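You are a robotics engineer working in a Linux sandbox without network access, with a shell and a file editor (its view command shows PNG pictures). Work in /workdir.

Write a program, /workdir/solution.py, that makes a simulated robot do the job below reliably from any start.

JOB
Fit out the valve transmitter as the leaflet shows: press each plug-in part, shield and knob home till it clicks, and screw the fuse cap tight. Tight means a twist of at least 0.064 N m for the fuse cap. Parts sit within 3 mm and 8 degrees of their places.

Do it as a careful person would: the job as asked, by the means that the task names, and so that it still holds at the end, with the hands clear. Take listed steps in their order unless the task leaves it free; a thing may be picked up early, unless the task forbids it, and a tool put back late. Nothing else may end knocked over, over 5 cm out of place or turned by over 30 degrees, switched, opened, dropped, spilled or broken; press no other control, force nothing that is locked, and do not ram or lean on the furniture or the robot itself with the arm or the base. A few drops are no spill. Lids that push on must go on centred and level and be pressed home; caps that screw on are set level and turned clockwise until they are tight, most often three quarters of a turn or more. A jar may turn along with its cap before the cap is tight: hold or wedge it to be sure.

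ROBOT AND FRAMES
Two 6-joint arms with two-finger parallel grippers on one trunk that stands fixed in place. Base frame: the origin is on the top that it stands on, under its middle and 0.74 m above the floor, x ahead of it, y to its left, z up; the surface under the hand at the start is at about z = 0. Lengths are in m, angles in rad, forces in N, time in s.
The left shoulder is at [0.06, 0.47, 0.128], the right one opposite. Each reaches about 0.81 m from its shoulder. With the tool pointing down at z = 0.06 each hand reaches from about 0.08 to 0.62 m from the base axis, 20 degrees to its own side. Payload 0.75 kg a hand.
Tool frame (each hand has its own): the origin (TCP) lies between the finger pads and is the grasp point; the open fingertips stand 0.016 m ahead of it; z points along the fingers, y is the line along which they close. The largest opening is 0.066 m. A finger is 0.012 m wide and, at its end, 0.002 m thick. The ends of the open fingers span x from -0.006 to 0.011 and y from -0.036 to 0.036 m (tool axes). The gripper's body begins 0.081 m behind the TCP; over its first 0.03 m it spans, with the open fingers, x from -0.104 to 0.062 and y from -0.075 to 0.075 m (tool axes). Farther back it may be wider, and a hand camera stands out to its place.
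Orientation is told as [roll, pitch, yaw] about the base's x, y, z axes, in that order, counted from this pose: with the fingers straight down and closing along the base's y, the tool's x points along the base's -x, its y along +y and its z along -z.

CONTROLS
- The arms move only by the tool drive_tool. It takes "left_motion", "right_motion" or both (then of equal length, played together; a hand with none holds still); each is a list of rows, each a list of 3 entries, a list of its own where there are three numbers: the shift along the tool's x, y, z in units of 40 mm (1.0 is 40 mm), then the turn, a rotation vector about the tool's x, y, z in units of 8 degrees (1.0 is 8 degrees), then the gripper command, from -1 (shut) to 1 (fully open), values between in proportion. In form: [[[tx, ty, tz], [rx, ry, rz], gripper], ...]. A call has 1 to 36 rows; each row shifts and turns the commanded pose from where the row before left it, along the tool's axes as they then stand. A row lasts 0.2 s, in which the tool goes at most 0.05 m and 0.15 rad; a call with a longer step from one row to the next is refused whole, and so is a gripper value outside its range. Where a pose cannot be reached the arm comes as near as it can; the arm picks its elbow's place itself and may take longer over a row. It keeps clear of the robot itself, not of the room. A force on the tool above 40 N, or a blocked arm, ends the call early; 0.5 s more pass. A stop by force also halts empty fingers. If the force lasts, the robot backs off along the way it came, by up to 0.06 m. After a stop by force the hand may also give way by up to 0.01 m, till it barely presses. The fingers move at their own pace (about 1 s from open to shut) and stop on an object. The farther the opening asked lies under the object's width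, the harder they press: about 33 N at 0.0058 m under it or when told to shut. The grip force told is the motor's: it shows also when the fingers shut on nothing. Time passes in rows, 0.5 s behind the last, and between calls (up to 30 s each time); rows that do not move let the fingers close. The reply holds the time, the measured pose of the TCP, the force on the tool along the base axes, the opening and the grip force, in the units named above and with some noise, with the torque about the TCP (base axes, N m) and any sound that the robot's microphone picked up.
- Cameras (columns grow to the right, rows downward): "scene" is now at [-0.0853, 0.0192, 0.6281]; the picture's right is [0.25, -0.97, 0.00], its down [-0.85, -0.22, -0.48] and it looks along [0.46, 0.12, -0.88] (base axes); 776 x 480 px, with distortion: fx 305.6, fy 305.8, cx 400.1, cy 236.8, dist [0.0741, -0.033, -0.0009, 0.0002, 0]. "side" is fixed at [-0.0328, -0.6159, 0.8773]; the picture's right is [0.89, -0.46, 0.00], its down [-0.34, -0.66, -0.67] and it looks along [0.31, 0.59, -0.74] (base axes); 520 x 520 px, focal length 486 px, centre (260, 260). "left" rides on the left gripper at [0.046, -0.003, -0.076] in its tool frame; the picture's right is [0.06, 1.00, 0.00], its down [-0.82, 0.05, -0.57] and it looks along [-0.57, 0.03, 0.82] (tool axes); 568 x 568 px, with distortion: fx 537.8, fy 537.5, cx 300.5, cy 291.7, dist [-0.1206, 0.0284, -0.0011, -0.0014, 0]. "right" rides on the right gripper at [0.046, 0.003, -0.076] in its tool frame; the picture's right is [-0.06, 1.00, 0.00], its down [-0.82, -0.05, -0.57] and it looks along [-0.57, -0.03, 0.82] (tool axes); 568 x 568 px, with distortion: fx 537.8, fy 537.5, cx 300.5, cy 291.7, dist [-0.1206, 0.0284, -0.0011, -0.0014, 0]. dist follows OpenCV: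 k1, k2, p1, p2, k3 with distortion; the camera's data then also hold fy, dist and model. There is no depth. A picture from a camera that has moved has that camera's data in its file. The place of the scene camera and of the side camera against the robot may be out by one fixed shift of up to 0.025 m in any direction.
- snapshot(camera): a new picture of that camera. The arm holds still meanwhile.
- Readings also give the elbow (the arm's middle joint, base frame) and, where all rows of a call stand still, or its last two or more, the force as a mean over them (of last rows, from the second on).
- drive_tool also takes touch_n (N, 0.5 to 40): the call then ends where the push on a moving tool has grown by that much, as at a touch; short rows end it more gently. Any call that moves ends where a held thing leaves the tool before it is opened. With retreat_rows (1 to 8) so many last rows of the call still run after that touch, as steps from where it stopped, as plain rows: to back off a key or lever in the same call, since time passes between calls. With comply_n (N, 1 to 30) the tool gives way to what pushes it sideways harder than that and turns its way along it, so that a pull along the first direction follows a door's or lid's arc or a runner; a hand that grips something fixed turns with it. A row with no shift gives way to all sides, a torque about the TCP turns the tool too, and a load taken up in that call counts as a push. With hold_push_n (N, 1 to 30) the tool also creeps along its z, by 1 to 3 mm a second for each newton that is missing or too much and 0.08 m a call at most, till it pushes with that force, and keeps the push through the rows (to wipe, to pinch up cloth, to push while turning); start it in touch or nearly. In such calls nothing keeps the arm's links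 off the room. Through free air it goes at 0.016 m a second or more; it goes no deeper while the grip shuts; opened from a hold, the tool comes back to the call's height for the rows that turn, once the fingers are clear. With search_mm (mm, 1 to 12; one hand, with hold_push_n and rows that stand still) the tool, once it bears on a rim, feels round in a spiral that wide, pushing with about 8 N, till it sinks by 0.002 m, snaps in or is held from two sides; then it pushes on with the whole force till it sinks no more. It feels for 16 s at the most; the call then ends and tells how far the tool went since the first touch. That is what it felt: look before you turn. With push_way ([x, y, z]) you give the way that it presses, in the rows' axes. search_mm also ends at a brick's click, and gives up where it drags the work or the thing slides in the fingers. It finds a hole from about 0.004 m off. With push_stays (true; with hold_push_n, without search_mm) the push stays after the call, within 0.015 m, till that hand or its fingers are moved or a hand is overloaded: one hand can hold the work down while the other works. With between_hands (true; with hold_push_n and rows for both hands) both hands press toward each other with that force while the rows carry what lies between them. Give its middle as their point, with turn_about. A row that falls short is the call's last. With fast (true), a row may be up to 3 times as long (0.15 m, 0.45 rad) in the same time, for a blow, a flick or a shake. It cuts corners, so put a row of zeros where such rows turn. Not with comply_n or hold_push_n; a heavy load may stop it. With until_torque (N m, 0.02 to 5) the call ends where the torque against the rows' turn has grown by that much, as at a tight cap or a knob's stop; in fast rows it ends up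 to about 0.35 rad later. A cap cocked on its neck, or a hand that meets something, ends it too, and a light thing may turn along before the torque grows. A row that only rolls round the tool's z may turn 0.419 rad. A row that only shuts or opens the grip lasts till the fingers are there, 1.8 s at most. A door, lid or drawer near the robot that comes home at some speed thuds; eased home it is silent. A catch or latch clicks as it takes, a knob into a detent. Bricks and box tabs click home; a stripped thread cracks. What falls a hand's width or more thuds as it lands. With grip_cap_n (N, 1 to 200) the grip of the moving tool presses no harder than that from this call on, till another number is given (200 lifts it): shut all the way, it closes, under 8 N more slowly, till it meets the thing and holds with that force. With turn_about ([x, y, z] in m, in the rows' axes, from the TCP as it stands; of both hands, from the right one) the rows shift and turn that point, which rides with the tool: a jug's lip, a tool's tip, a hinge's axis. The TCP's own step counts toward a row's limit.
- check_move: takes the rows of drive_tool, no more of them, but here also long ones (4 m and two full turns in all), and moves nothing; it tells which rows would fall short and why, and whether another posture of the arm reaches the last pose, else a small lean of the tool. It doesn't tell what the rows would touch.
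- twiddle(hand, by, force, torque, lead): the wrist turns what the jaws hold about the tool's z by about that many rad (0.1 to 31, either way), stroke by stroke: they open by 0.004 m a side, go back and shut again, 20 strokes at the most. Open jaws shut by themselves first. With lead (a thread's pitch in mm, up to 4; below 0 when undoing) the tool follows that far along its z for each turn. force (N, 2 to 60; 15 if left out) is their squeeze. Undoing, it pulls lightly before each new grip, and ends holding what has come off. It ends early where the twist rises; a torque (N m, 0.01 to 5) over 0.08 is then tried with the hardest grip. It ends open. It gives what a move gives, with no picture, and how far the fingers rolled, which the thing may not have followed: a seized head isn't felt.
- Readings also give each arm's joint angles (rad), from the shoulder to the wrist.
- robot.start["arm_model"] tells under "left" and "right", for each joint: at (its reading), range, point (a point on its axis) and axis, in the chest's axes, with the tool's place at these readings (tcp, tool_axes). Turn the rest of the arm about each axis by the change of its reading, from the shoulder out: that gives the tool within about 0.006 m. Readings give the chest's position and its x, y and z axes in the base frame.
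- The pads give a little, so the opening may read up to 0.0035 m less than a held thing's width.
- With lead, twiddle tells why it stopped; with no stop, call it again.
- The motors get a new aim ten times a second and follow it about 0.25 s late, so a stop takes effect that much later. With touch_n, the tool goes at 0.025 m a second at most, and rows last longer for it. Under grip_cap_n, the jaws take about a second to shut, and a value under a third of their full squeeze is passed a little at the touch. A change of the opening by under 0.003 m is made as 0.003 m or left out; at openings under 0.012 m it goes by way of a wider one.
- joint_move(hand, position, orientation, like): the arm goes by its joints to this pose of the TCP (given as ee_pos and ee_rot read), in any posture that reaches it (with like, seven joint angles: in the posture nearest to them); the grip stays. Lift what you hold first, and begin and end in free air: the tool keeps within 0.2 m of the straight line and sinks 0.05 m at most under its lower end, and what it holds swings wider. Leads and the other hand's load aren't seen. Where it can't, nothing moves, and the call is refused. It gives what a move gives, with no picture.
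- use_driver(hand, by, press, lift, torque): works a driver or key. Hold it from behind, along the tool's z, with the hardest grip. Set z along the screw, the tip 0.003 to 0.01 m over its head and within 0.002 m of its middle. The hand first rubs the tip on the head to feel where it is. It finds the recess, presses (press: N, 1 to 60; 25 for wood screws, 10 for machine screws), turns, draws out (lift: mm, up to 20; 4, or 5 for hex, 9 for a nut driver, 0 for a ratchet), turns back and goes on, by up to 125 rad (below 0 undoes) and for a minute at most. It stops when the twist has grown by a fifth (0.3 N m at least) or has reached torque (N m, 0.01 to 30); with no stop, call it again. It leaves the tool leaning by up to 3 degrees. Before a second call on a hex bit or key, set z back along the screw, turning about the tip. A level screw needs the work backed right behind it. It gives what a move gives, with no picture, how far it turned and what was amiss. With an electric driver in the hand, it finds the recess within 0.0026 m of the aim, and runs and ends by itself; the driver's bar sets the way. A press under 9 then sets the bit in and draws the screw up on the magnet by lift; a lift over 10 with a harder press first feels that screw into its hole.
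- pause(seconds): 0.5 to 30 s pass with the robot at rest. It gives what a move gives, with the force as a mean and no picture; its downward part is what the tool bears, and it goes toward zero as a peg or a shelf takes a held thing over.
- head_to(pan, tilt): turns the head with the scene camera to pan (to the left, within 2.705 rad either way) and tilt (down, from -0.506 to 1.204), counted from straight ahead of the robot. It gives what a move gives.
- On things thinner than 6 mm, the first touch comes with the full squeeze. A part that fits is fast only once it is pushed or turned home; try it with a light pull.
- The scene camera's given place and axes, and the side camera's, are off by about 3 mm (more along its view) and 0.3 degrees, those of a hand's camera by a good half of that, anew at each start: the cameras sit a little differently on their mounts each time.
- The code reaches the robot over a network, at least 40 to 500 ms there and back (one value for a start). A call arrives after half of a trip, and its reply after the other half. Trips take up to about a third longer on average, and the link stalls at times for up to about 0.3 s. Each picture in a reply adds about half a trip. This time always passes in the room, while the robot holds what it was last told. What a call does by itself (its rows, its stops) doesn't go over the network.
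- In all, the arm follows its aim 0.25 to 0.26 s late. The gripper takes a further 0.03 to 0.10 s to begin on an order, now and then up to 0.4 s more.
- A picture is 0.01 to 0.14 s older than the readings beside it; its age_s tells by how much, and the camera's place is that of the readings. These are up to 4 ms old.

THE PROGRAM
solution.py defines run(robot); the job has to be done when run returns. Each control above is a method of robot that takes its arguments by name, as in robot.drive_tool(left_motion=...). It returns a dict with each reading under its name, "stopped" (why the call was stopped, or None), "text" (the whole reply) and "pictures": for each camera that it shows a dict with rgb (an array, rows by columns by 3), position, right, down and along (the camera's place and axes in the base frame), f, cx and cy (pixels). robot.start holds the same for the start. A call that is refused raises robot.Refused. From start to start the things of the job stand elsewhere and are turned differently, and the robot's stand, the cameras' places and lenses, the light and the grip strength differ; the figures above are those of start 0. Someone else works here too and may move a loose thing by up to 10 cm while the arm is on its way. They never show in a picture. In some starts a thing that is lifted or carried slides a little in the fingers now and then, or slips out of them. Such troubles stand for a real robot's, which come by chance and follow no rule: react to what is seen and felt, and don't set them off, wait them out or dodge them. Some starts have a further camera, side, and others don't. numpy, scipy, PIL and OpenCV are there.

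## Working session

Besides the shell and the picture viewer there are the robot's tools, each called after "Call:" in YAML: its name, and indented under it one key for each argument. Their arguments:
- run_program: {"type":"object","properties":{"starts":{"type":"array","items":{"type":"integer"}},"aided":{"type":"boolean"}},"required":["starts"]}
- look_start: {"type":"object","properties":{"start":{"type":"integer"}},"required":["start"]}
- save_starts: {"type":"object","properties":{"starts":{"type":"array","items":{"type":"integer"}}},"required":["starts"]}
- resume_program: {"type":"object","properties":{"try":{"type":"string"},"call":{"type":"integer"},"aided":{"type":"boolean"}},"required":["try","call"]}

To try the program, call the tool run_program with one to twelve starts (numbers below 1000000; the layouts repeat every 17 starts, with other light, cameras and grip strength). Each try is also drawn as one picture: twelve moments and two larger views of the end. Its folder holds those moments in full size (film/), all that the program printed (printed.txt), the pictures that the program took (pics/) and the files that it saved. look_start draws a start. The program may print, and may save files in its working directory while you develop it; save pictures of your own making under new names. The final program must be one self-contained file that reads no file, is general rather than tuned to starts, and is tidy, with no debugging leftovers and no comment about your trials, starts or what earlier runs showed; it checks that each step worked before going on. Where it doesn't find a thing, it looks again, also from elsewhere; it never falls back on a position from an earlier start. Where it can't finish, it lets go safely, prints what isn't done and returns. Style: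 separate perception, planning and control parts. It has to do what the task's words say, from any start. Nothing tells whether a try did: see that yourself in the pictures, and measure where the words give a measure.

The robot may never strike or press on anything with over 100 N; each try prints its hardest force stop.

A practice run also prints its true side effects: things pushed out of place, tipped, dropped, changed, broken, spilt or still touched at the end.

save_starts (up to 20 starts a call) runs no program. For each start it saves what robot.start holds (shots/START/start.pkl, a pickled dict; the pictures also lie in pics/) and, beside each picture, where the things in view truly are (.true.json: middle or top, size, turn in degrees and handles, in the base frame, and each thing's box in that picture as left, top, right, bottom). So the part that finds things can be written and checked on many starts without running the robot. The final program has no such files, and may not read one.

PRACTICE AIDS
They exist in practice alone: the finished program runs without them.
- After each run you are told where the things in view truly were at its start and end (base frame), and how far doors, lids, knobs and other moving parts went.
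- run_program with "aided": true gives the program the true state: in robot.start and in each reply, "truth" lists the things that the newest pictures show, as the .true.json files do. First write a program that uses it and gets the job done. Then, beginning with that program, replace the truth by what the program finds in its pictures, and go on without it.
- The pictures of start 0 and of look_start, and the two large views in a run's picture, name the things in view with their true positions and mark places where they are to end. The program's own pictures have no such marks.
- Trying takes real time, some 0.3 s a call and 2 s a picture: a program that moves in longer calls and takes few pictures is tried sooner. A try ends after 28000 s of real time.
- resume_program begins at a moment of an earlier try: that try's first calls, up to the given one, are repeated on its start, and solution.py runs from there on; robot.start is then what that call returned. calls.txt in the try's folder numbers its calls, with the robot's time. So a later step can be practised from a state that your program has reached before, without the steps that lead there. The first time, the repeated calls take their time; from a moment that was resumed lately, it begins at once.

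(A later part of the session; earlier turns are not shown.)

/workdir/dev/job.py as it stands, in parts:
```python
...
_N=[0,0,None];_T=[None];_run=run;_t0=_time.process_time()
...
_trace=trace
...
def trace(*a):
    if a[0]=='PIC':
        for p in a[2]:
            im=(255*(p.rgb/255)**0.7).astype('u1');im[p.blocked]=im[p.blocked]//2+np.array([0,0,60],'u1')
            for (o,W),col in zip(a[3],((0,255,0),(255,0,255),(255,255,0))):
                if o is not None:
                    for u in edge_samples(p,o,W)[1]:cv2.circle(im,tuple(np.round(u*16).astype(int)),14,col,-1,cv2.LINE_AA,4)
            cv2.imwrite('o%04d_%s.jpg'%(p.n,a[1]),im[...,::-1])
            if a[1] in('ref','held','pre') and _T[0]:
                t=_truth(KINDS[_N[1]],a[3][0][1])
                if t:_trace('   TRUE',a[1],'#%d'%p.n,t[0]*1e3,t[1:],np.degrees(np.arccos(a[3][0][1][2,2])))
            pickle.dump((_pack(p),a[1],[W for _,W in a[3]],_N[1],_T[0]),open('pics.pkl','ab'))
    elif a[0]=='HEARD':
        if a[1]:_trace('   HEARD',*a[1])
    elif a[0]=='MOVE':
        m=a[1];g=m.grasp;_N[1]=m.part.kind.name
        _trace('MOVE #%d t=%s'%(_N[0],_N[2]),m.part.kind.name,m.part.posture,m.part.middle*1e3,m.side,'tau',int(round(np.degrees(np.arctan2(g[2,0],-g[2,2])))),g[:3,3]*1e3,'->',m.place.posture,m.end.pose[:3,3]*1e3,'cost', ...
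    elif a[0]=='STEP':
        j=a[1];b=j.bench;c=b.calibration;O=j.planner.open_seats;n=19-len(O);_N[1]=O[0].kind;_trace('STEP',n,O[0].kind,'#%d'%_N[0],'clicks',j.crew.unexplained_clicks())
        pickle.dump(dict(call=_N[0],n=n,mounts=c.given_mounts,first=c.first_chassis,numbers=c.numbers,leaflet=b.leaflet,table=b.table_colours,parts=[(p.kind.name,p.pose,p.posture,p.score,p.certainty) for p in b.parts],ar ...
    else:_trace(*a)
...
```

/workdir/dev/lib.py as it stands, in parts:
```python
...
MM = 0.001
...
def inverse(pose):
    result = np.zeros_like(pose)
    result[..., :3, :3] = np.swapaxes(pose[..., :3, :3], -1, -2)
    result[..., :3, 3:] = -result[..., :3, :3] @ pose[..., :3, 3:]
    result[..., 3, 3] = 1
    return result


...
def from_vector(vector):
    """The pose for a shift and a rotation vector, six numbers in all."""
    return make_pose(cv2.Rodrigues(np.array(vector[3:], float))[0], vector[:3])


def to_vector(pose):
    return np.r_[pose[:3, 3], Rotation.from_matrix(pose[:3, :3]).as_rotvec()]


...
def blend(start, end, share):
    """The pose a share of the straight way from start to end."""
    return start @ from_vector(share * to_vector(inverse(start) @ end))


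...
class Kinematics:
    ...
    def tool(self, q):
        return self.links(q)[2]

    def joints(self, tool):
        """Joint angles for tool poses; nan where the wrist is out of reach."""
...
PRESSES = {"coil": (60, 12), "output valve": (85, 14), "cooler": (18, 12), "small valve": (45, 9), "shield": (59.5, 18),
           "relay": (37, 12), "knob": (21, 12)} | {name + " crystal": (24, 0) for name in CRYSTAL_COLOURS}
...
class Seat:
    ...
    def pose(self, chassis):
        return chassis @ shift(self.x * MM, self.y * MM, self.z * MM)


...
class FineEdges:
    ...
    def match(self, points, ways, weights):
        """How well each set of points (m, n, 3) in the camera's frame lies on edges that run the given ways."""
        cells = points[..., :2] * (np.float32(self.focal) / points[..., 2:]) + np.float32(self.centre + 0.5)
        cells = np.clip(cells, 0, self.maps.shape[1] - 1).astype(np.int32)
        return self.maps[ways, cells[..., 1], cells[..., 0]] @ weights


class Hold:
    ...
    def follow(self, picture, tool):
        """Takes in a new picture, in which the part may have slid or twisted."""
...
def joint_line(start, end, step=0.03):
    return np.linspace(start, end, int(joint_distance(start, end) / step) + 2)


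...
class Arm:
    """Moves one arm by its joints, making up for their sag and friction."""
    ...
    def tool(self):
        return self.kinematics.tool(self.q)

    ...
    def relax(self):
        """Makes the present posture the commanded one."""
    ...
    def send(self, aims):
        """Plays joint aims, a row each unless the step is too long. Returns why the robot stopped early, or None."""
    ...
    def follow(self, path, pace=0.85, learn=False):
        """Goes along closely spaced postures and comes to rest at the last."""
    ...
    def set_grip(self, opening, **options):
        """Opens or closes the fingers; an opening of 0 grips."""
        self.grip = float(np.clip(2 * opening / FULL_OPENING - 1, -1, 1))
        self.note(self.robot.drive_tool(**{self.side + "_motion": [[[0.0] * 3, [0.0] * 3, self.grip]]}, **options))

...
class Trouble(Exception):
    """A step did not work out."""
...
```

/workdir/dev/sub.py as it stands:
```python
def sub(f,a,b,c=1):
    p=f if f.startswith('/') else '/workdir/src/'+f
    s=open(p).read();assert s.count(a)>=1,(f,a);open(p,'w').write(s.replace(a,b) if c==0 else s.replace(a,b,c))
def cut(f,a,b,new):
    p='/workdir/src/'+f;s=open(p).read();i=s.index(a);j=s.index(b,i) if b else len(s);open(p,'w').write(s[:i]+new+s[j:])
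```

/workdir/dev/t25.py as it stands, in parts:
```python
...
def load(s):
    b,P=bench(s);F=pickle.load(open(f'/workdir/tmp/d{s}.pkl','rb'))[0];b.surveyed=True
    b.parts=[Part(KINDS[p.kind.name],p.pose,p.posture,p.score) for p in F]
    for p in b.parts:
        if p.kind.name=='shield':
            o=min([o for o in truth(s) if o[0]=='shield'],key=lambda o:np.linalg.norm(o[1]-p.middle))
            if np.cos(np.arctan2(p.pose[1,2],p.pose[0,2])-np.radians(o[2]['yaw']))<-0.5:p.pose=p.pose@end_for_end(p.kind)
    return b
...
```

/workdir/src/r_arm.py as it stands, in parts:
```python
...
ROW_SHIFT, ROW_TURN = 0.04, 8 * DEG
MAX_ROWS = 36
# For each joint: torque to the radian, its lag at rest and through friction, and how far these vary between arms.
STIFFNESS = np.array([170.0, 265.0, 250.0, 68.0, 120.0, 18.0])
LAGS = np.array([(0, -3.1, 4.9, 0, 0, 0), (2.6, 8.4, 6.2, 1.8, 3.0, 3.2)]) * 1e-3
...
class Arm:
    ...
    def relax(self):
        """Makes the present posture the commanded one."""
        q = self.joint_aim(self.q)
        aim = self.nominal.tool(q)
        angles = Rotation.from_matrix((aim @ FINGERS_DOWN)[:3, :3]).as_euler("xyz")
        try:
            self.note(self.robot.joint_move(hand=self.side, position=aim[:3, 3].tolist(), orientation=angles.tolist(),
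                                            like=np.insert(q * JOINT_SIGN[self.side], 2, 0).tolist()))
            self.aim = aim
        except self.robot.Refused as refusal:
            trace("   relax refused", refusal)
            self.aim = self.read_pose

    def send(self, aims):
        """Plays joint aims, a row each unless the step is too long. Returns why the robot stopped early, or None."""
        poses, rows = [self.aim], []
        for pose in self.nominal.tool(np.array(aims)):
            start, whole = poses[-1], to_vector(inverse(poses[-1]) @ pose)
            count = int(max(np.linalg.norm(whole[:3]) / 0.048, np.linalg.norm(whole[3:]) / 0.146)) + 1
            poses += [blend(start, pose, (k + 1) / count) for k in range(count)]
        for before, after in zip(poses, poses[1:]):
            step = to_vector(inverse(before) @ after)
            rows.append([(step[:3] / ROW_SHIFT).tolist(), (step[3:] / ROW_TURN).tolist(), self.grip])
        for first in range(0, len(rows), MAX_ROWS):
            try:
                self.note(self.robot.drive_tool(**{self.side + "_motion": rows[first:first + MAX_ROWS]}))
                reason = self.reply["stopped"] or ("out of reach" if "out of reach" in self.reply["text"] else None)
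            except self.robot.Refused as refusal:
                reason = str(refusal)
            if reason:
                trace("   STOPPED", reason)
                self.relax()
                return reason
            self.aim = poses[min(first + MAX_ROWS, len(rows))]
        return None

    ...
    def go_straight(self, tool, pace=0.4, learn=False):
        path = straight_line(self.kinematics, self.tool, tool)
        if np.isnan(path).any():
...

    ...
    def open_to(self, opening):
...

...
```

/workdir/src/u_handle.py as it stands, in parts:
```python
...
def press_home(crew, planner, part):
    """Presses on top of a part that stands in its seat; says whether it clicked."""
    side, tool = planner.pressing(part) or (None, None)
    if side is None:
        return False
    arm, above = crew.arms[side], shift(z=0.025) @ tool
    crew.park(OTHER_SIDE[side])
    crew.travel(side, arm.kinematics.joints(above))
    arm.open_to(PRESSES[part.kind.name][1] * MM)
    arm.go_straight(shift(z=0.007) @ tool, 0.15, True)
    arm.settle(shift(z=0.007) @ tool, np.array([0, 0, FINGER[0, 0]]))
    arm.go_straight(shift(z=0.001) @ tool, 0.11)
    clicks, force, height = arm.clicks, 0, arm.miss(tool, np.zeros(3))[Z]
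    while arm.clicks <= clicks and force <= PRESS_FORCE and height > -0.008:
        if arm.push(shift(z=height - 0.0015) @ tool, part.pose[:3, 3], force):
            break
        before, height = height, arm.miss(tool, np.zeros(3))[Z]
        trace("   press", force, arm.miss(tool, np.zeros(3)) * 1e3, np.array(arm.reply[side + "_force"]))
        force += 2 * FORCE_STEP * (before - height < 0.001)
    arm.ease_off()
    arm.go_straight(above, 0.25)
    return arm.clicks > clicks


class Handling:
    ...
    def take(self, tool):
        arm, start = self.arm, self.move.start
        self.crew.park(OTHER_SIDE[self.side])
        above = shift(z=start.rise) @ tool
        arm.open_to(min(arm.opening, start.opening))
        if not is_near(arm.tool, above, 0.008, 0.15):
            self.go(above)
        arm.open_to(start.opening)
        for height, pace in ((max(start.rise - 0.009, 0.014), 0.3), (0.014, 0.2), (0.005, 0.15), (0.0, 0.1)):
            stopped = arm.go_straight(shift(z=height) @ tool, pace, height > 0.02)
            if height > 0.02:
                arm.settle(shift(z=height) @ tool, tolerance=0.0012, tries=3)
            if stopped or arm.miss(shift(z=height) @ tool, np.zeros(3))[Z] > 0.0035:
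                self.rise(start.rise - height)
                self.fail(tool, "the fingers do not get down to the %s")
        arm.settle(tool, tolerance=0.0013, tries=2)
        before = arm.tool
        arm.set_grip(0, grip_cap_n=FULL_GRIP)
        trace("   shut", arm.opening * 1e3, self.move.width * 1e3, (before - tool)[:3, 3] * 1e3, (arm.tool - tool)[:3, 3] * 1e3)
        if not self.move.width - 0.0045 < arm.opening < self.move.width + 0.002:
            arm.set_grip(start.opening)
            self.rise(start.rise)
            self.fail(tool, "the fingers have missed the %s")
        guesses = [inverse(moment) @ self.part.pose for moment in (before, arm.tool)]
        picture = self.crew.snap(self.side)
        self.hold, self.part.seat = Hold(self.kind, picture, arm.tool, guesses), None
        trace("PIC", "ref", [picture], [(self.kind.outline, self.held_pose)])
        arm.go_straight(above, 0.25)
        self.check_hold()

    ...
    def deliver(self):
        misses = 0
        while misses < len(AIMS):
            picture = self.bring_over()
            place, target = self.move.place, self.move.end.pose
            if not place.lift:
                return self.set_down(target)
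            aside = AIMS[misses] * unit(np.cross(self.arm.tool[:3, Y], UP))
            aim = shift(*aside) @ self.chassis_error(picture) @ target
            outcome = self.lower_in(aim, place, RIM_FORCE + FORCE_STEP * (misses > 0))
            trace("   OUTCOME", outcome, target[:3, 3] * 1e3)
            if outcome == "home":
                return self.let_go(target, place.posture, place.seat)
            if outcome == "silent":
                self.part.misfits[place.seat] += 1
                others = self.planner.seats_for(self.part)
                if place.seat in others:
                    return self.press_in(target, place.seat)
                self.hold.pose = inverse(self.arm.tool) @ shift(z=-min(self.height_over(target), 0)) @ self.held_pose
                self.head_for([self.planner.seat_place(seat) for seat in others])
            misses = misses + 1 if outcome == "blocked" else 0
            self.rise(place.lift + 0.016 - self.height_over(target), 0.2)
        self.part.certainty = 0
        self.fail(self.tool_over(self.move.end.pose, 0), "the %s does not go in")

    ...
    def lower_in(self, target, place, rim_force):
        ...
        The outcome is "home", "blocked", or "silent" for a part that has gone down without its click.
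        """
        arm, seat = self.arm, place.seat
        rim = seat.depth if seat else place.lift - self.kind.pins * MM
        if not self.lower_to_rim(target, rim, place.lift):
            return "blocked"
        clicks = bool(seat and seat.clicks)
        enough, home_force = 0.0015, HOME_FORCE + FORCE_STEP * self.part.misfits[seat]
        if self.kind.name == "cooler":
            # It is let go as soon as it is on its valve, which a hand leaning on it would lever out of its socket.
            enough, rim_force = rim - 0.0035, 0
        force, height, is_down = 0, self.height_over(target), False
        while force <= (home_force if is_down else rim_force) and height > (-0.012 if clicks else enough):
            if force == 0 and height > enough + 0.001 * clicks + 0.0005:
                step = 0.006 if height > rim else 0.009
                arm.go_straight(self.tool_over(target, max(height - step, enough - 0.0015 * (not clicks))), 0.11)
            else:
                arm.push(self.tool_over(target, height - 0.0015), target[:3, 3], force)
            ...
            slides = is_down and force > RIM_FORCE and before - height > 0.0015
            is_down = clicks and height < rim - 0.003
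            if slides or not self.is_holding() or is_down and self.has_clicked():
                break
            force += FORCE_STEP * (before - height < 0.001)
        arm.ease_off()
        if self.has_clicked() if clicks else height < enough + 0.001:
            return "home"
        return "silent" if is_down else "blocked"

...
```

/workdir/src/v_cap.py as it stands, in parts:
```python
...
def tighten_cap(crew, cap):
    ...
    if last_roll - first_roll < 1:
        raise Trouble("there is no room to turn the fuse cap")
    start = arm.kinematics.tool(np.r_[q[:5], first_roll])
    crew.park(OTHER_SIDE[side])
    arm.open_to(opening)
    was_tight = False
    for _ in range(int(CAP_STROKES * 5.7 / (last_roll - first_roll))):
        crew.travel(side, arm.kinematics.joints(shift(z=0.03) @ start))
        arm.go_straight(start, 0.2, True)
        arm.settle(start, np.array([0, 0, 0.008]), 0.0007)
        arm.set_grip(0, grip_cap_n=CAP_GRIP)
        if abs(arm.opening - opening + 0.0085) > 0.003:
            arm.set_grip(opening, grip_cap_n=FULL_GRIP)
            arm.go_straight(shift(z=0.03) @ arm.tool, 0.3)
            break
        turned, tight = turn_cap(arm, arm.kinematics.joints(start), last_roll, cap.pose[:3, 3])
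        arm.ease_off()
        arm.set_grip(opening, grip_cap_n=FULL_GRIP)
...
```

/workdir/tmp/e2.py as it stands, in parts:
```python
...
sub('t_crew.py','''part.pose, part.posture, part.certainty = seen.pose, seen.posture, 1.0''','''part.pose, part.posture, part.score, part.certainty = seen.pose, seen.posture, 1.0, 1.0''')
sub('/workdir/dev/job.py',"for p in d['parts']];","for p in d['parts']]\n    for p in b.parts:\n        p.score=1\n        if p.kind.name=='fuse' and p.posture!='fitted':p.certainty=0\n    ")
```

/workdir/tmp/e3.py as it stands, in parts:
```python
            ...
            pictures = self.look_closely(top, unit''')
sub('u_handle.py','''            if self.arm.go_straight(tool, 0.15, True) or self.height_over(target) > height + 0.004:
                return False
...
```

View /workdir/tmp/a.png

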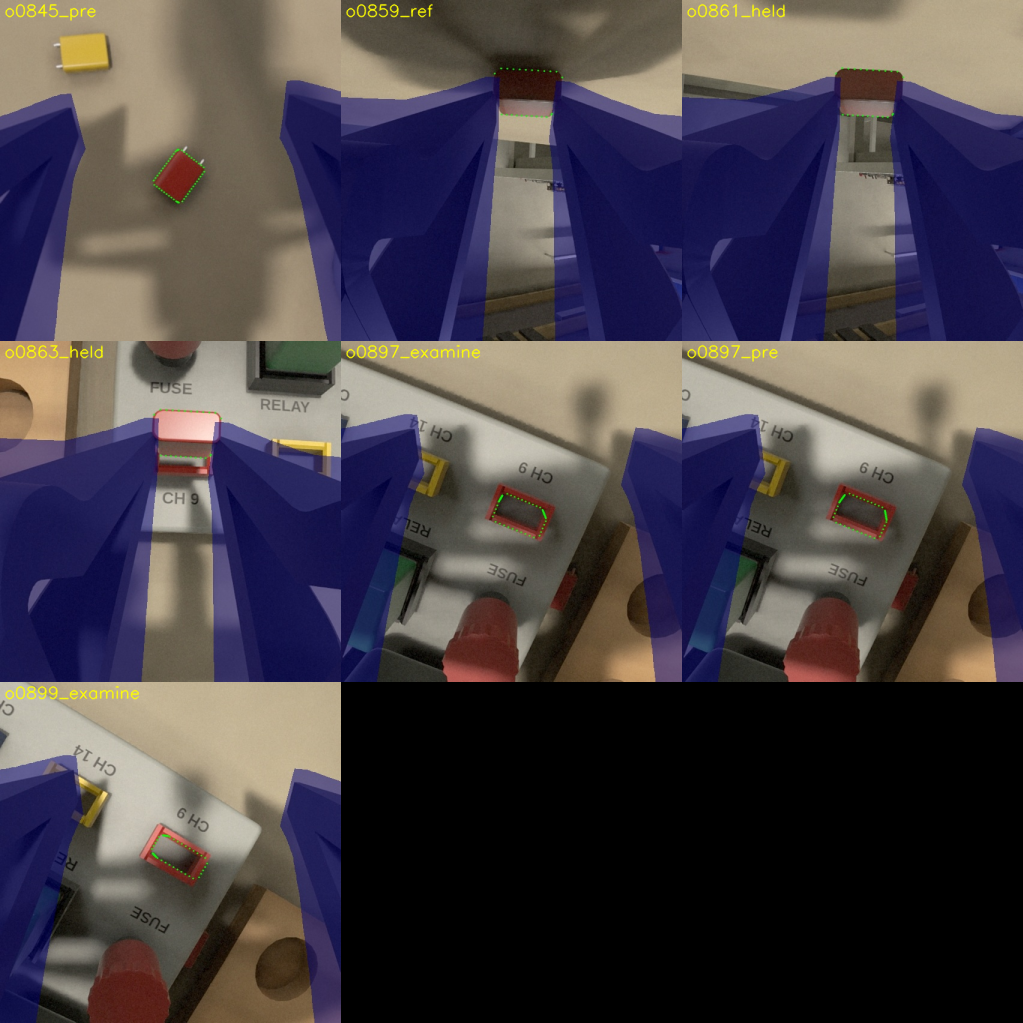

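```bash
cd /workdir/dev; cat sinks.py; python sinks.py 024/7 | cut -c1-260 | head -40; awk '/STEP 11/,/STEP 12/' ../runs/024_start7/out.txt | grep "sink\|hover\|HEARD" | cut -c1-120
```

```text
import sys,re,glob
for r in sys.argv[1:]:
  for d in sorted(glob.glob('/workdir/runs/%s*'%r.replace('/','_start'))):
    k='';line=''
    for l in open(d+'/out.txt'):
        if l.startswith('MOVE'):k=l.split()[3]+' '+re.search(r'tau (\S+)',l).group(1)
        if 'hover' in l:
            if line:print(line)
            line='%s %s:'%(d.split('/')[-1][-6:],k)
        m=re.match(r'\s+sink (\S+) \[(.*?)\]',l)
        if m:line+=' %s@%.1f'%(m.group(1),float(m.group(2).split()[2]))
        if 'HEARD' in l and line:line+=' '+re.sub(r"[\[\]' ]",'',l.split('HEARD')[1].strip())
    print(line)
start7 coil -60: 0@5.4 0@1.9 0@1.4 3@1.0 6@1.0 9@0.9 12@0.8 snap 15@0.0
start7 output 60: 0@6.5 0@1.3 0@1.2 3@1.0 6@1.0 9@0.9 12@0.9 15@0.8 snap 18@0.4
start7 output 40: 0@8.7 0@2.3 0@1.8 3@1.7 6@1.5 9@1.4 12@1.2 15@1.1 snap 18@0.3
start7 cooler -40: 0@7.5 pop 0@5.9 snap
start7 cooler -25: 0@6.3 0@5.3 pop snap
start7 small 55: 0@9.0 0@1.7 0@1.5 3@1.4 6@1.3 9@1.4 12@1.2 15@1.1 snap 18@0.2
start7 small 65: 0@9.9 0@2.0 0@1.6 3@1.2 6@1.1 9@1.0 12@1.0 15@0.8 18@0.7 snap 21@-0.3
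start7 small -70: 0@8.1 0@3.2 0@2.7 3@1.9 6@1.8 9@1.7 12@1.6 15@1.5 18@1.3 snap 21@0.3
start7 shield 40: 0@14.6 0@5.8 0@2.3 0@1.9 3@1.6 6@1.6 9@1.5 12@1.5 15@1.5 snap 18@0.4
start7 shield -50: 0@15.5 0@6.6 0@2.7 0@1.5 0@1.6 3@1.5 6@1.2 9@1.1 12@0.7 snap 15@0.2
start7 shield -90: 0@14.0 0@4.4 0@0.4 0@-1.5 0@-2.4 3@-2.5 6@-2.5 9@-2.6 12@-2.7 15@-2.8 18@-3.1 21@-5.3 snap 21@-7.2
start7 relay 45: 0@7.2 0@5.6 0@5.4 3@5.0 6@4.1 9@3.9 12@3.7 snap 15@-0.2
   hover [-0.2  0.2 10.9  0.2 -0.6  1.4]
   sink 0 [ 0.   0.4  7.2 -2.5  0.4  1.7] [-0.9  2.6  0.8]
   sink 0 [-0.3  0.3  5.6 -2.5  0.3  1.5] [-1.6  2.1  3.8]
   sink 0 [-0.3  0.4  5.4 -2.2  2.4  3.4] [-1.3  1.9  3.1]
   sink 3 [-0.3  0.2  5.  -2.2  2.3  3.3] [-2.4 -0.9 10.4]
   sink 6 [-0.2  0.5  4.1 -0.9  4.  -3.4] [-2.2 -3.  14. ]
   sink 9 [-0.1  0.4  3.9 -0.7  4.1 -0.4] [ 0.2 -3.1 14.4]
   sink 12 [-0.1  0.4  3.7  0.1  6.  -1.3] [-0.5 -1.5 14.4]
   HEARD snap
   sink 15 [-0.   0.2 -0.2 -0.7  2.9 -0.9] [ 2.3 -3.  13.5]
```

```bash
cd /workdir/dev; python - <<'EOF'
import pickle,numpy as np,glob,re
np.set_printoptions(precision=1,suppress=True,linewidth=200)
for r,ns in (('024_start7',(0,4,8,12)),('029_start7',(13,14)),('024_start2',(0,4,8)),('023_start1',(0,4))):
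    for n in ns:
        try:d=pickle.load(open('/workdir/runs/%s/state%d.pkl'%(r,n),'rb'))
        except Exception as e:continue
        for s in('left','right'):print(r,n,s[0],d['arms'][s][0][0]*1e3,d['arms'][s][0][1]*1e3,np.sqrt(np.diag(d['arms'][s][1]))[[1,2,4,7,8,10]]*1e3)
E=[]
for f in glob.glob('/workdir/runs/02[3-9]*/out.txt'):
    for l in open(f):
        m=re.match(r'\s+settle \[(.*?)\] \[(.*?)\]',l)
        if m:E.append([float(x) for x in (m.group(1)+' '+m.group(2)).split()])
E=np.array(E);print(len(E),E.std(0),np.percentile(abs(E),95,axis=0));print(np.corrcoef(E[:,6:].T).round(2))
EOF
grep -n "def gravity_torque" -A22 ../src/b_robot.py
```

```text
024_start7 0 l [ 0.  -3.1  4.9  0.   0.   0. ] [2.6 8.4 6.2 1.8 3.  3.2] [1.3 2.2 1.5 1.3 1.2 0.8]
024_start7 0 r [ 0.  -3.1  4.9  0.   0.   0. ] [2.6 8.4 6.2 1.8 3.  3.2] [1.3 2.2 1.5 1.3 1.2 0.8]
024_start7 4 l [-0.2 -4.5  5.2 -1.2 -0.4  0.2] [3.2 9.5 6.7 2.1 4.5 3.1] [0.7 1.3 1.1 0.7 1.  0.7]
024_start7 4 r [-0.1 -3.3  5.6  0.1 -0.1  0. ] [2.4 8.2 6.4 1.8 3.  3.2] [1.1 1.5 1.4 1.1 1.1 0.8]
024_start7 8 l [-0.1 -4.1  6.1 -1.1  0.1  0.2] [3.1 9.5 7.  2.  4.3 3.2] [0.8 1.3 1.1 0.7 1.  0.7]
024_start7 8 r [ 0.3 -2.1  1.5 -0.4 -0.1  0.3] [2.9 9.9 6.1 2.5 2.  3.2] [0.8 0.9 1.1 0.8 0.7 0.7]
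024_start7 12 l [-0.1 -4.   6.1 -1.3 -0.   0.2] [3.1 9.7 7.  2.  4.3 3.2] [0.7 1.3 1.1 0.7 1.  0.7]
024_start7 12 r [ 0.5  1.4 -4.  -0.2 -2.6 -0.2] [ 3.1 10.4  6.5  3.5  3.   3.6] [0.8 0.9 1.  0.8 0.7 0.7]
029_start7 13 l [-0.1 -4.   6.1 -1.3 -0.   0.2] [3.1 9.7 7.  2.  4.3 3.2] [0.7 1.3 1.1 0.7 1.  0.7]
029_start7 13 r [ 0.5  2.9 -2.6  1.3 -5.4  0. ] [ 3.9 10.   6.9  4.9  4.8  4.4] [0.7 1.  0.9 0.7 0.7 0.6]
029_start7 14 l [  1.7 -10.   13.8  -1.    2.6  -1.1] [ 3.5 11.8  8.8  2.4  3.5  4.3] [0.7 1.3 1.1 0.7 1.  0.7]
029_start7 14 r [ 0.5  2.9 -2.6  1.3 -5.4  0. ] [ 3.9 10.   6.9  4.9  4.8  4.4] [0.7 1.  0.9 0.7 0.7 0.6]
024_start2 0 l [ 0.  -3.1  4.9  0.   0.   0. ] [2.6 8.4 6.2 1.8 3.  3.2] [1.3 2.2 1.5 1.3 1.2 0.8]
024_start2 0 r [ 0.  -3.1  4.9  0.   0.   0. ] [2.6 8.4 6.2 1.8 3.  3.2] [1.3 2.2 1.5 1.3 1.2 0.8]
024_start2 4 l [ 0.6 -4.1  4.8 -0.7  0.2  0.5] [ 2.9 10.5  6.8  1.6  3.2  3.4] [0.8 1.2 1.1 0.7 0.9 0.7]
024_start2 4 r [ 0.  -3.1  4.9  0.   0.   0. ] [2.6 8.4 6.2 1.8 3.  3.2] [1.3 2.2 1.5 1.3 1.2 0.8]
024_start2 8 l [ 0.5 -3.9  5.5 -1.3 -0.2  0.6] [2.9 9.8 7.1 2.1 3.4 3.5] [0.7 1.3 1.1 0.7 1.  0.7]
024_start2 8 r [-1.4 -7.5  3.2 -1.4  1.2  0.6] [ 2.3 10.3  7.   1.7  1.1  3. ] [0.8 1.  1.  0.7 0.7 0.7]
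023_start1 0 l [ 0.  -3.1  4.9  0.   0.   0. ] [2.6 8.4 6.2 1.8 3.  3.2] [1.3 2.2 1.5 1.3 1.2 0.8]
023_start1 0 r [ 0.  -3.1  4.9  0.   0.   0. ] [2.6 8.4 6.2 1.8 3.  3.2] [1.3 2.2 1.5 1.3 1.2 0.8]
023_start1 4 l [ 1.5 -3.6  4.3 -0.2 -1.5  1. ] [ 2.8 10.4  3.4  2.7  4.5  3.4] [0.7 1.1 1.1 0.7 0.7 0.6]
023_start1 4 r [ 0.  -3.1  4.9  0.   0.   0. ] [2.6 8.4 6.2 1.8 3.  3.2] [1.3 2.2 1.5 1.3 1.2 0.8]
690 [1.  1.  1.3 3.5 3.4 3.7 1.8 3.9 5.4 5.6 4.8 6.7] [ 2.   1.9  2.8  7.6  6.5  7.7  4.   7.5 10.8 12.8  9.4 14. ]
[[ 1.  -0.1  0.2 -0.1 -0.1  0.3]
 [-0.1  1.  -0.7  0.1  0.3 -0. ]
 [ 0.2 -0.7  1.   0.  -0.6  0. ]
 [-0.1  0.1  0.   1.  -0.1 -0.8]
 [-0.1  0.3 -0.6 -0.1  1.  -0. ]
 [ 0.3 -0.   0.  -0.8 -0.   1. ]]
70:    def gravity_torque(self, q):
71-        upper, fore, tool = self.links(q)
72-        axes, origins = self.axes(q)
73-        links = ((0.79, upper @ (0.02, 0, 0.2, 1), 2), (0.85, fore @ (0.2, 0, 0, 1), 3),
74-                 (0.75, tool @ (-0.008, 0, -0.105, 1), 6))
75-        torque = np.zeros(6)
76-        for mass, centre, carriers in links:
77-            moments = np.cross(centre[:3] - origins, -9.81 * mass * UP)
78-            torque[:carriers] += (moments * axes).sum(1)[:carriers]
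79-        return torque
80-
81-
82-NOMINAL = {side: Kinematics(side) for side in SIDES}
83-
84-
85-def ball_row(start, end, count, radius):
86-    return np.c_[np.linspace(start, end, count), np.full(count, radius)]
87-
88-
89-# A finger's cross-sections in the tool frame (mm): z, least x, most x, thickness.
90-FINGER = np.array([(16, -6, 11, 2), (12, -6, 11.5, 3.8), (8, -6, 12, 5.5), (4, -6.5, 12.5, 7.3), (0, -7, 13, 9),
91-                   (-5, -9.5, 14, 11), (-11, -12, 15, 14), (-20, -17, 17, 18), (-30, -22, 22, 22),
92-                   (-41, -28, 27, 26), (-55, -30, 30, 27), (-70, -30, 30, 27)]) * MM
```

```bash
cd /workdir; cat dev/build.py; cat > dev/x12.py <<'EOF'
def run(robot):
    arm=Arm(robot,'left');arm.relax();K=arm.nominal
    q0=np.array([-0.5,-0.1,1.5,0.2,1.5,0.3]);P=K.tool(q0)
    def goto(q):return arm.follow(joint_line(arm.q,q))
    def probe(tag):
        d=np.array([.04,.04,.04,.06,.06,.06]);R=[]
        for s in (1,-1):
            arm.send([q0+s*d,q0+s*d,q0+s*d/2,q0+s*d/4,q0+s*d/8,q0,q0]);R.append(arm.read_q-q0)
        m=np.mean(R,0);print(tag.ljust(12),(m*1e3).round(1),(to_vector(K.tool(q0+m)@inverse(P))[3:]*1e3).round(1),((K.tool(q0+m)-P)[:3,3]*1e3).round(1))
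    np.set_printoptions(suppress=True,linewidth=200)
    goto(q0)
    for i in range(3):probe('base')
    for i in range(25):arm.send([q0])
    probe('still 25')
    for i in range(13):arm.send([q0+(0,0,0,0,0,.07*(2*i+1)),q0+(0,0,0,0,0,.07*(2*i+2))])
    goto(q0);probe('roll 13')
    for i in range(13):arm.send([q0+(0,0,0,0,0,.07*(2*i+1)),q0+(0,0,0,0,0,.07*(2*i+2))])
    goto(q0);probe('roll 13')
    arm.relax();probe('relax')
    for i in range(4):
        goto(q0+(0.5,-.2,.1,.8,-.7,1.5));goto(q0+(0.2,-.3,.2,-.8,-.3,-1.5));goto(q0);probe('travel')
    arm.relax();probe('relax')
    for i in range(10):arm.set_grip(0.03+0.02*(i%2))
    probe('grip 10')
    arm.relax();probe('relax')
EOF
python dev/build.py dev/x12.py
```

```text
import glob,sys,ast
TRACE='''

import time as _time
_OUT=[]
def trace(*a):
    if not _OUT:_OUT.append(open("out.txt","a"))
    with np.printoptions(precision=1,suppress=True,linewidth=250):print(*[round(float(x),3) if isinstance(x,(float,np.floating)) else x for x in a],file=_OUT[0],flush=True)
'''
def source():
    return ''.join(open(f).read() for f in sorted(glob.glob('/workdir/src/[a-z]_*.py')))
def strip(s):
    lines=s.split('\n');drop=set()
    for n in ast.walk(ast.parse(s)):
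        if isinstance(n,ast.Expr) and isinstance(n.value,ast.Call) and getattr(n.value.func,'id','')=='trace':drop|=set(range(n.lineno-1,n.end_lineno))
    return '\n'.join(l for i,l in enumerate(lines) if i not in drop)
if __name__=='__main__':
    s=source()
    open('/workdir/dev/lib.py','w').write(s+'\n\nVERBOSE=[]\ndef trace(*a):\n    if VERBOSE:\n        with np.printoptions(precision=1,suppress=True,linewidth=250):print(*[round(float(x),3) if isinstance(x,(float,np.floating)) else x for x in a])\n')
    if len(sys.argv)>1:
        open('/workdir/solution.py','w').write(strip(s) if sys.argv[1]=='final' else s+TRACE+'\n\n'+open(sys.argv[1]).read())
```

Call:
run_program:
  starts: [7]

```text
start 7: the program ran to its end; ended at 223 s after 112 calls; force stops 0; side effects: none; picture: runs/030_start7/film.png
truly, at the start (base frame, m): anode cooler middle [0.193, 0.178, 0.009], turned -111.0 degrees; anode cooler middle [0.593, 0.36, 0.009], turned -121.0 degrees; cartridge fuse middle [0.262, -0.468, 0.019], turned 165.0 degrees; output valve middle [0.488, 0.125, 0.018], turned -31.0 degrees; output valve middle [0.179, 0.001, 0.018], turned 17.0 degrees; tank coil middle [0.131, 0.261, 0.015], turned -173.0 degrees; antenna relay middle [0.516, 0.403, 0.014], turned 135.0 degrees; small valve middle [0.494, -0.251, 0.01], turned -154.0 degrees; valve shield middle [0.425, -0.234, 0.016], turned -110.0 degrees; small valve middle [0.53, -0.342, 0.01], turned 113.0 degrees; valve shield middle [0.147, -0.296, 0.016], turned 89.0 degrees; small valve middle [0.345, -0.432, 0.01], turned 2.0 degrees; valve shield middle [0.492, -0.108, 0.016], turned 57.0 degrees; red crystal middle [0.384, -0.357, 0.005], turned -50.0 degrees; yellow crystal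 middle [0.143, -0.193, 0.005], turned -105.0 degrees; blue crystal middle [0.465, -0.451, 0.005], turned 93.0 degrees
truly, at the end (base frame, m): anode cooler middle [0.193, 0.178, 0.009], turned -111.0 degrees; anode cooler middle [0.593, 0.36, 0.009], turned -121.0 degrees; cartridge fuse middle [0.262, -0.468, 0.019], turned 165.0 degrees; output valve middle [0.488, 0.125, 0.018], turned -31.0 degrees; output valve middle [0.179, 0.001, 0.018], turned 17.0 degrees; tank coil middle [0.131, 0.261, 0.015], turned -173.0 degrees; antenna relay middle [0.516, 0.403, 0.014], turned 135.0 degrees; small valve middle [0.494, -0.251, 0.01], turned -154.0 degrees; valve shield middle [0.425, -0.234, 0.016], turned -110.0 degrees; small valve middle [0.53, -0.342, 0.01], turned 113.0 degrees; valve shield middle [0.147, -0.296, 0.016], turned 89.0 degrees; small valve middle [0.345, -0.432, 0.01], turned 2.0 degrees; valve shield middle [0.492, -0.108, 0.016], turned 57.0 degrees; red crystal middle [0.384, -0.357, 0.005], turned -50.0 degrees; yellow crystal middle [0.143, -0.193, 0.005], turned -105.0 degrees; blue crystal middle [0.465, -0.451, 0.005], turned 93.0 degrees
base         [-1.3 18.8  3.5  0.9  4.1  1.7] [13.8 22.8 -2. ] [ 1.4 -1.1 -8.3]
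base         [-1.6 17.5  5.3 -0.4  1.3 -2.4] [10.5 21.2  0.9] [ 1.3 -1.5 -8.4]
base         [ 0.8 16.4  1.8 -3.4  3.3 -0.7] [ 7.1 20.5  1.6] [ 1.4 -1.2 -7. ]
still 25     [ 0.2 16.4  5.  -4.   2.6  0.7] [ 8.1 23.  -0.6] [ 0.9 -1.3 -8.1]
roll 13      [ 0.7 16.7  3.3 -1.4  2.5  1.2] [ 9.8 20.5 -0.1] [ 1.5 -0.8 -7.5]
roll 13      [ 1.8 15.9  6.5 -4.9 -1.   1.4] [ 6.4 21.2 -0.6] [ 1.4 -1.1 -8.3]
relax        [ 2.6 18.1  3.6 -4.1  1.4  3.9] [ 8.6 22.5 -1.5] [ 1.9 -0.8 -8.2]
travel       [ 0.2 18.3  2.2 -0.8  5.   1.3] [11.7 22.9 -0.2] [ 1.4 -0.9 -7.8]
travel       [ 2.2 15.4  6.  -4.   3.3  5.9] [ 9.9 24.  -3.5] [ 0.8 -0.4 -8.1]
travel       [ 3.3 16.5  4.8 -4.6  1.3  4.6] [ 8.1 22.3 -1.5] [ 1.6 -0.5 -8. ]
travel       [ 1.9 17.7 -0.5 -4.4  6.4  3.1] [ 8.1 23.  -0.6] [ 1.4 -0.9 -6.9]
relax        [ 1.3 14.5 10.9 -2.8 -2.1  1.4] [ 9.2 21.9 -0.9] [ 1.  -0.6 -9.1]
grip 10      [-1.4 12.5 10.2 -3.5 -3.7  0.2] [ 6.3 18.4 -2.8] [ 0.6 -1.7 -8.1]
relax        [ 0.5 18.1  3.2 -1.8  4.7  2.6] [11.5 23.8 -1.3] [ 1.3 -0.9 -8.1]
```

```bash
cd /workdir; awk '/STEP 13/,/STEP 14/' runs/029_start7/out.txt | grep "settle\|travel\|twists\|STOP\|shut\|OUTCOME\|sink" | cut -c1-110
```

```text
travel right 3 None [ -6.8  14.5 -25.5   1.8   6.7 -12.2]
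travel left 2 None [-4.1  1.2 -3.7 -0.7  5.5 -4. ]
   settle [-0.  -1.1  0.1  2.2  1.6  4.2] [-3.5  3.  -4.7  1.1  6.1 -7. ]
   settle [-2.4  0.8 -0.8  6.5  8.5  3.7] [-2.1  0.6  2.1  1.2  9.3 -4.2]
   settle [ 0.5 -1.5  0.5 -3.5 -0.7  4.3] [-1.7  1.2 -4.2 -3.7  1.9 -3.4]
   settle [-1.1 -0.2  0.1  3.   5.2  2.6] [-2.2  0.5 -1.6 -1.   8.  -2.1]
   shut 23.4 25.5 [-1.1 -0.2  0.1] [-1.1 -0.2  0.3]
travel left 3 None [  0.9   5.6 -15.7   1.3  11.5  -4. ]
   settle [-0.3 -1.1 -0.5  3.   2.8 -2.5] [-1.6  5.  -6.1 -1.   5.1  1.6]
   settle [-0.  -0.8  0.6  0.6  0.6  1.4] [-1.4  1.9 -4.9  0.7  3.9 -3. ]
   settle [ 0.4 -0.9  0.3 -1.5  2.6  7.3] [ 0.1  2.9 -5.2 -1.4  2.9 -6.7]
   sink 0 [ 2.2  0.2  3.2  3.6 -1.3  2.6] [ 0.6 -0.8  1.8]
   sink 0 [ 1.7 -0.2  3.3  0.4 -6.1  1.4] [ 1.7 -0.9  2. ]
   sink 3 [-0.1 -0.   0.2  0.7  3.9  1.6] [-0.1 -2.5  4.4]
   OUTCOME home [333.5 115.6  69.8]
travel left 2 None [-0.4  4.8 -7.2 -1.1  7.6 -4.5]
   settle [ 0.6 -0.6  0.8 -0.2  1.   2.5] [ 0.7  2.3 -6.2 -0.9  4.4 -1.5]
   settle [ 0.6 -0.6  0.5 -2.4 -1.8  2.2] [ 0.3  0.3 -2.1 -0.1 -1.2 -1.9]
   settle [-0.1 -0.1  0.4 -0.1  1.1  0.3] [ 0.2  0.1 -1.4 -1.   1.9  0.2]
   twists [ 0.  5.  1.  4.  4.  0. -3.  4.  2.  4.  3.  4.  5.  6.  3.  1.  4.  0.  3.  3.  3.  6.  4.  2.  4.
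travel left 2 None [-0.7  4.4 -3.3  2.   4.8  8.7]
   settle [-0.3 -0.9 -1.2  1.7  2.9 -7.7] [-1.1  5.  -3.5 -1.3  1.7  7. ]
   settle [-0.1 -0.6 -1.   2.   2.  -7.7] [-0.7  4.2 -3.  -0.3  1.6  7. ]
   twists [ 0.  0.  6.  3.  5.  2.  5.  0.  0.  1.  6.  4.  1.  5. -2.  3.  4.  4.  1. -1.  4.  4.  6. -6.  5.
travel left 3 None [ -3.4   3.5 -13.1   2.3   4.7   7.8]
   settle [ 2.2 -4.2 -1.3  4.6  0.6 -9.2] [ -2.9  19.1 -25.4   2.5  10.3   5.5]
   settle [ 1.8 -3.7 -1.1  1.2 -2.7 -5.5] [ -3.2  13.8 -17.8   3.    3.3   1.5]
   settle [ 1.  -3.5 -1.8 -1.2 -1.2 -7.8] [ -3.1  11.7 -11.9   0.2  -1.5   4.6]
   settle [ 0.6 -2.5 -1.8  2.3  1.  -8.6] [ -2.6  11.  -10.9   0.7   2.3   5.8]
   settle [ 0.7 -2.   0.1  0.7 -0.6 -7.5] [ -1.9   6.6 -10.6   1.    4.2   5.3]
   settle [ 0.9 -1.4 -1.5  1.3 -2.5 -7.8] [-1.7  6.4 -4.8  2.9 -2.1  5.3]
   twists [ 0. -2.  4.  4.  4.  2.  2.  3.  1.  2. 10. 19.]
travel left 2 None [ 0.5  4.  -3.7  1.3 -1.5 12.4]
   settle [  0.1  -1.9  -3.    6.7   4.7 -14.5] [ -2.7  13.6 -10.8   0.5   5.3  11.7]
   settle [  1.   -1.9  -1.8   2.5   1.2 -11.6] [ -1.1  10.4 -10.    0.6   2.2  10.4]
   settle [  0.6  -1.3  -1.1   2.5   1.2 -11.6] [-0.9  7.4 -7.7  0.6  3.  10.5]
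   settle [  0.4  -0.7  -0.4   2.8   0.2 -11.5] [-0.8  4.6 -5.7  1.6  3.5 10.2]
   twists [ 0. 10. 28.]
```

```bash
cd /workdir; cat > dev/x12.py <<'EOF'
def run(robot):
    arm=Arm(robot,'left');arm.relax();K=arm.nominal
    q0=np.array([-0.5,-0.1,1.5,0.2,1.5,0.3]);P=K.tool(q0)
    def goto(q):return arm.follow(joint_line(arm.q,q))
    def probe(tag):
        d=np.array([.04,.04,.04,.06,.06,.06]);R=[]
        for s in (1,-1):
            arm.send([q0+s*d,q0+s*d,q0+s*d/2,q0+s*d/4,q0+s*d/8,q0,q0]);R.append(arm.read_q-q0)
        m=np.mean(R,0);print(tag.ljust(16),(to_vector(K.tool(q0+m)@inverse(P))[3:]*1e3).round(1),((K.tool(q0+m)-P)[:3,3]*1e3).round(1));arm.relax()
    np.set_printoptions(suppress=True,linewidth=200)
    goto(q0);probe('base');print(arm.reply['text'][:600])
    def line(step,n,per):
        arm.send([q0]);T=P;Q=[]
        for i in range(n):T=T@from_vector(np.array(step)*1e-3);Q.append(K.joints(T))
        for i in range(0,n,per):arm.send(Q[i:i+per])
        goto(q0);probe(str(step)+'/%d'%per)
    line((.04,0,0,0,0,.3),108,36)
    line((.04,0,0,0,0,0),108,36)
    line((.15,0,0,0,1,0),72,36)
    line((.15,0,0,0,1,0),40,1)
    line((0,0,.15,0,.3,75),36,36)
    line((0,0,.15,0,.3,75),36,2)
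    line((0,0,.15,0,.3,-75),36,2)
EOF
python dev/build.py dev/x12.py
```

```text
(no output)
```

Call:
run_program:
  starts: [7]

```text
start 7: the program ran to its end; ended at 225 s after 125 calls; force stops 0; side effects: none; picture: runs/031_start7/film.png
truly, at the start (base frame, m): anode cooler middle [0.193, 0.178, 0.009], turned -111.0 degrees; anode cooler middle [0.593, 0.36, 0.009], turned -121.0 degrees; cartridge fuse middle [0.262, -0.468, 0.019], turned 165.0 degrees; output valve middle [0.488, 0.125, 0.018], turned -31.0 degrees; output valve middle [0.179, 0.001, 0.018], turned 17.0 degrees; tank coil middle [0.131, 0.261, 0.015], turned -173.0 degrees; antenna relay middle [0.516, 0.403, 0.014], turned 135.0 degrees; small valve middle [0.494, -0.251, 0.01], turned -154.0 degrees; valve shield middle [0.425, -0.234, 0.016], turned -110.0 degrees; small valve middle [0.53, -0.342, 0.01], turned 113.0 degrees; valve shield middle [0.147, -0.296, 0.016], turned 89.0 degrees; small valve middle [0.345, -0.432, 0.01], turned 2.0 degrees; valve shield middle [0.492, -0.108, 0.016], turned 57.0 degrees; red crystal middle [0.384, -0.357, 0.005], turned -50.0 degrees; yellow crystal middle [0.143, -0.193, 0.005], turned -105.0 degrees; blue crystal middle [0.465, -0.451, 0.005], turned 93.0 degrees
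truly, at the end (base frame, m): anode cooler middle [0.193, 0.178, 0.009], turned -111.0 degrees; anode cooler middle [0.593, 0.36, 0.009], turned -121.0 degrees; cartridge fuse middle [0.262, -0.468, 0.019], turned 165.0 degrees; output valve middle [0.488, 0.125, 0.018], turned -31.0 degrees; output valve middle [0.179, 0.001, 0.018], turned 17.0 degrees; tank coil middle [0.131, 0.261, 0.015], turned -173.0 degrees; antenna relay middle [0.516, 0.403, 0.014], turned 135.0 degrees; small valve middle [0.494, -0.251, 0.01], turned -154.0 degrees; valve shield middle [0.425, -0.234, 0.016], turned -110.0 degrees; small valve middle [0.53, -0.342, 0.01], turned 113.0 degrees; valve shield middle [0.147, -0.296, 0.016], turned 89.0 degrees; small valve middle [0.345, -0.432, 0.01], turned 2.0 degrees; valve shield middle [0.492, -0.108, 0.016], turned 57.0 degrees; red crystal middle [0.384, -0.357, 0.005], turned -50.0 degrees; yellow crystal middle [0.143, -0.193, 0.005], turned -105.0 degrees; blue crystal middle [0.465, -0.451, 0.005], turned 93.0 degrees
base             [11.3 20.4 -1.5] [ 1.6 -1.3 -7.4]
time: 9.5
left_ee_pos: [0.4063, 0.324, 0.2943]
left_ee_rot: [0.264, -0.178, -0.815]
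left_force: [1.5, -0.2, 0.0]
left_torque: [0.03, 0.15, 0.0]
left_opening: 0.0659
left_grasp_force: 0.1
left_joint angles: [0.503, -0.099, 0.0, 1.497, -0.197, 1.496, -0.3]
left_elbow: [0.0859, 0.4559, 0.432]
right_ee_pos: [0.3431, -0.0897, 0.2375]
right_ee_rot: [-0.009, 0.007, 0.0]
right_force: [1.5, 2.2, 1.5]
right_torque: [-0.13, 0.03, 0.01]
right_opening: 0.0659
right_grasp_force: 0.2
right_joint angles: [0.93, 0.447, 0.0, 0.908, 0.002, 1.799, 0.932]
right_elbow: [0.1701, -0.323, 0.3732]
chest position: [0.0,
(0.04, 0, 0, 0, 0, 0.3)/36 [13.5 22.4 -4.5] [ 4.2 -3.9 -8.4]
(0.04, 0, 0, 0, 0, 0)/36 [10.2 22.9  0.1] [ 4.1 -4.  -7.5]
(0.15, 0, 0, 0, 1, 0)/36 [14.4 28.7 -0.5] [ 1.4 -2.  -8.7]
(0.15, 0, 0, 0, 1, 0)/1 [11.4 23.2 -2.2] [ 2.1 -1.  -9. ]
(0, 0, 0.15, 0, 0.3, 75)/36 [12.1 21.8 -4.5] [ 0.2 -1.5 -8.8]
(0, 0, 0.15, 0, 0.3, 75)/2 [11.7 21.4 -4. ] [ 0.7 -1.2 -9.7]
(0, 0, 0.15, 0, 0.3, -75)/2 [10.3 23.6  0.6] [ 1.1 -0.9 -9.1]
```

```bash
cd /workdir; cat > tmp/e4.py <<'EOF'
import sys;sys.path.insert(0,'/workdir/dev')
from sub import *
sub('r_arm.py','''            poses += [blend(start, pose, (k + 1) / count) for k in range(count)]
''','''            if np.linalg.norm(whole[:3]) < LEAST_SHIFT:
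                pose[:3, 3] = start[:3, 3]
            poses += [blend(start, pose, (k + 1) / count) for k in range(count)]
''')
sub('r_arm.py','MAX_ROWS = 36\n','MAX_ROWS = 36\nLEAST_SHIFT = 0.00013       # a row that shifts by less is not carried out\n')
sub('r_arm.py','"""Makes the present posture the commanded one."""','"""Makes the present posture the commanded one, which also clears what error the rows have summed up."""')
sub('u_handle.py','''    arm.open_to(PRESSES[part.kind.name][1] * MM)
''','''    arm.open_to(PRESSES[part.kind.name][1] * MM)
    arm.relax()
''')
sub('u_handle.py','''        arm.open_to(start.opening)
        for height, pace''','''        arm.open_to(start.opening)
        arm.relax()
        for height, pace''')
sub('u_handle.py','''            place, target = self.move.place, self.move.end.pose
''','''            place, target = self.move.place, self.move.end.pose
            self.arm.relax()
''')
sub('v_cap.py','''        arm.go_straight(start, 0.2, True)
''','''        arm.relax()
        arm.go_straight(start, 0.2, True)
''')
sub('u_handle.py','''        if self.kind.name == "cooler":
''','''        if self.kind.name.endswith("crystal"):
            home_force = rim_force = 12
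        if self.kind.name == "cooler":
''')
sub('u_handle.py','''        return "silent" if is_down else "blocked"''','''        return "silent" if is_down or self.kind.name.endswith("crystal") else "blocked"''')
sub('/workdir/dev/job.py',"    elif a[0]=='HEARD':","    elif a[0]=='NO MOVE':\n        _trace(*a);_N.append(0)\n        if len(_N)>4:raise Trouble('dev abort')\n    elif a[0]=='HEARD':")
EOF
python tmp/e4.py; python dev/build.py dev/job.py; echo "024_start7/state12.pkl 14 15 16 17 18" > dev/resume.txt
```

```text
(no output)
```

Call:
resume_program:
  try: "runs/024_start7"
  call: 553

```text
start 7: the program ran to its end; ended at 2094 s after 411 calls; force stops 2, the hardest at 40 N; side effects: none; picture: runs/032_start7/film.png
truly, at the start (base frame, m): anode cooler middle [0.193, 0.178, 0.009], turned -111.0 degrees; anode cooler middle [0.593, 0.36, 0.009], turned -121.0 degrees; cartridge fuse middle [0.262, -0.468, 0.019], turned 165.0 degrees; output valve middle [0.488, 0.125, 0.018], turned -31.0 degrees; output valve middle [0.179, 0.001, 0.018], turned 17.0 degrees; tank coil middle [0.131, 0.261, 0.015], turned -173.0 degrees; antenna relay middle [0.516, 0.403, 0.014], turned 135.0 degrees; small valve middle [0.494, -0.251, 0.01], turned -154.0 degrees; valve shield middle [0.425, -0.234, 0.016], turned -110.0 degrees; small valve middle [0.53, -0.342, 0.01], turned 113.0 degrees; valve shield middle [0.147, -0.296, 0.016], turned 89.0 degrees; small valve middle [0.345, -0.432, 0.01], turned 2.0 degrees; valve shield middle [0.492, -0.108, 0.016], turned 57.0 degrees; red crystal middle [0.384, -0.357, 0.005], turned -50.0 degrees; yellow crystal middle [0.143, -0.193, 0.005], turned -105.0 degrees; blue crystal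 middle [0.465, -0.451, 0.005], turned 93.0 degrees
truly, at the end (base frame, m): anode cooler middle [0.404, -0.058, 0.153], turned -47.0 degrees; anode cooler middle [0.404, 0.008, 0.153], turned -137.0 degrees; cartridge fuse middle [0.262, -0.468, 0.019], turned 165.0 degrees; output valve middle [0.404, 0.008, 0.102], turned 57.0 degrees; output valve middle [0.404, -0.058, 0.102], turned -124.0 degrees; tank coil middle [0.404, -0.124, 0.084], turned 89.0 degrees; antenna relay middle [0.336, 0.062, 0.072], turned -179.0 degrees; small valve middle [0.342, -0.108, 0.077], turned -84.0 degrees; valve shield middle [0.342, 0.008, 0.08], turned -164.0 degrees; small valve middle [0.342, -0.05, 0.077], turned -137.0 degrees; valve shield middle [0.342, -0.05, 0.08], turned -115.0 degrees; small valve middle [0.342, 0.008, 0.077], turned -138.0 degrees; valve shield middle [0.342, -0.108, 0.08], turned -105.0 degrees; red crystal middle [0.286, 0.11, 0.066], turned -89.0 degrees; yellow crystal middle [0.143, -0.193, 0.005], turned -105.0 degrees; blue crystal middle [0.465, -0.451, 0.005], turned 93.0 degrees
Stopped: no red crystal is to be found.
Not done: red crystal, yellow crystal, blue crystal, knob, knob
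```

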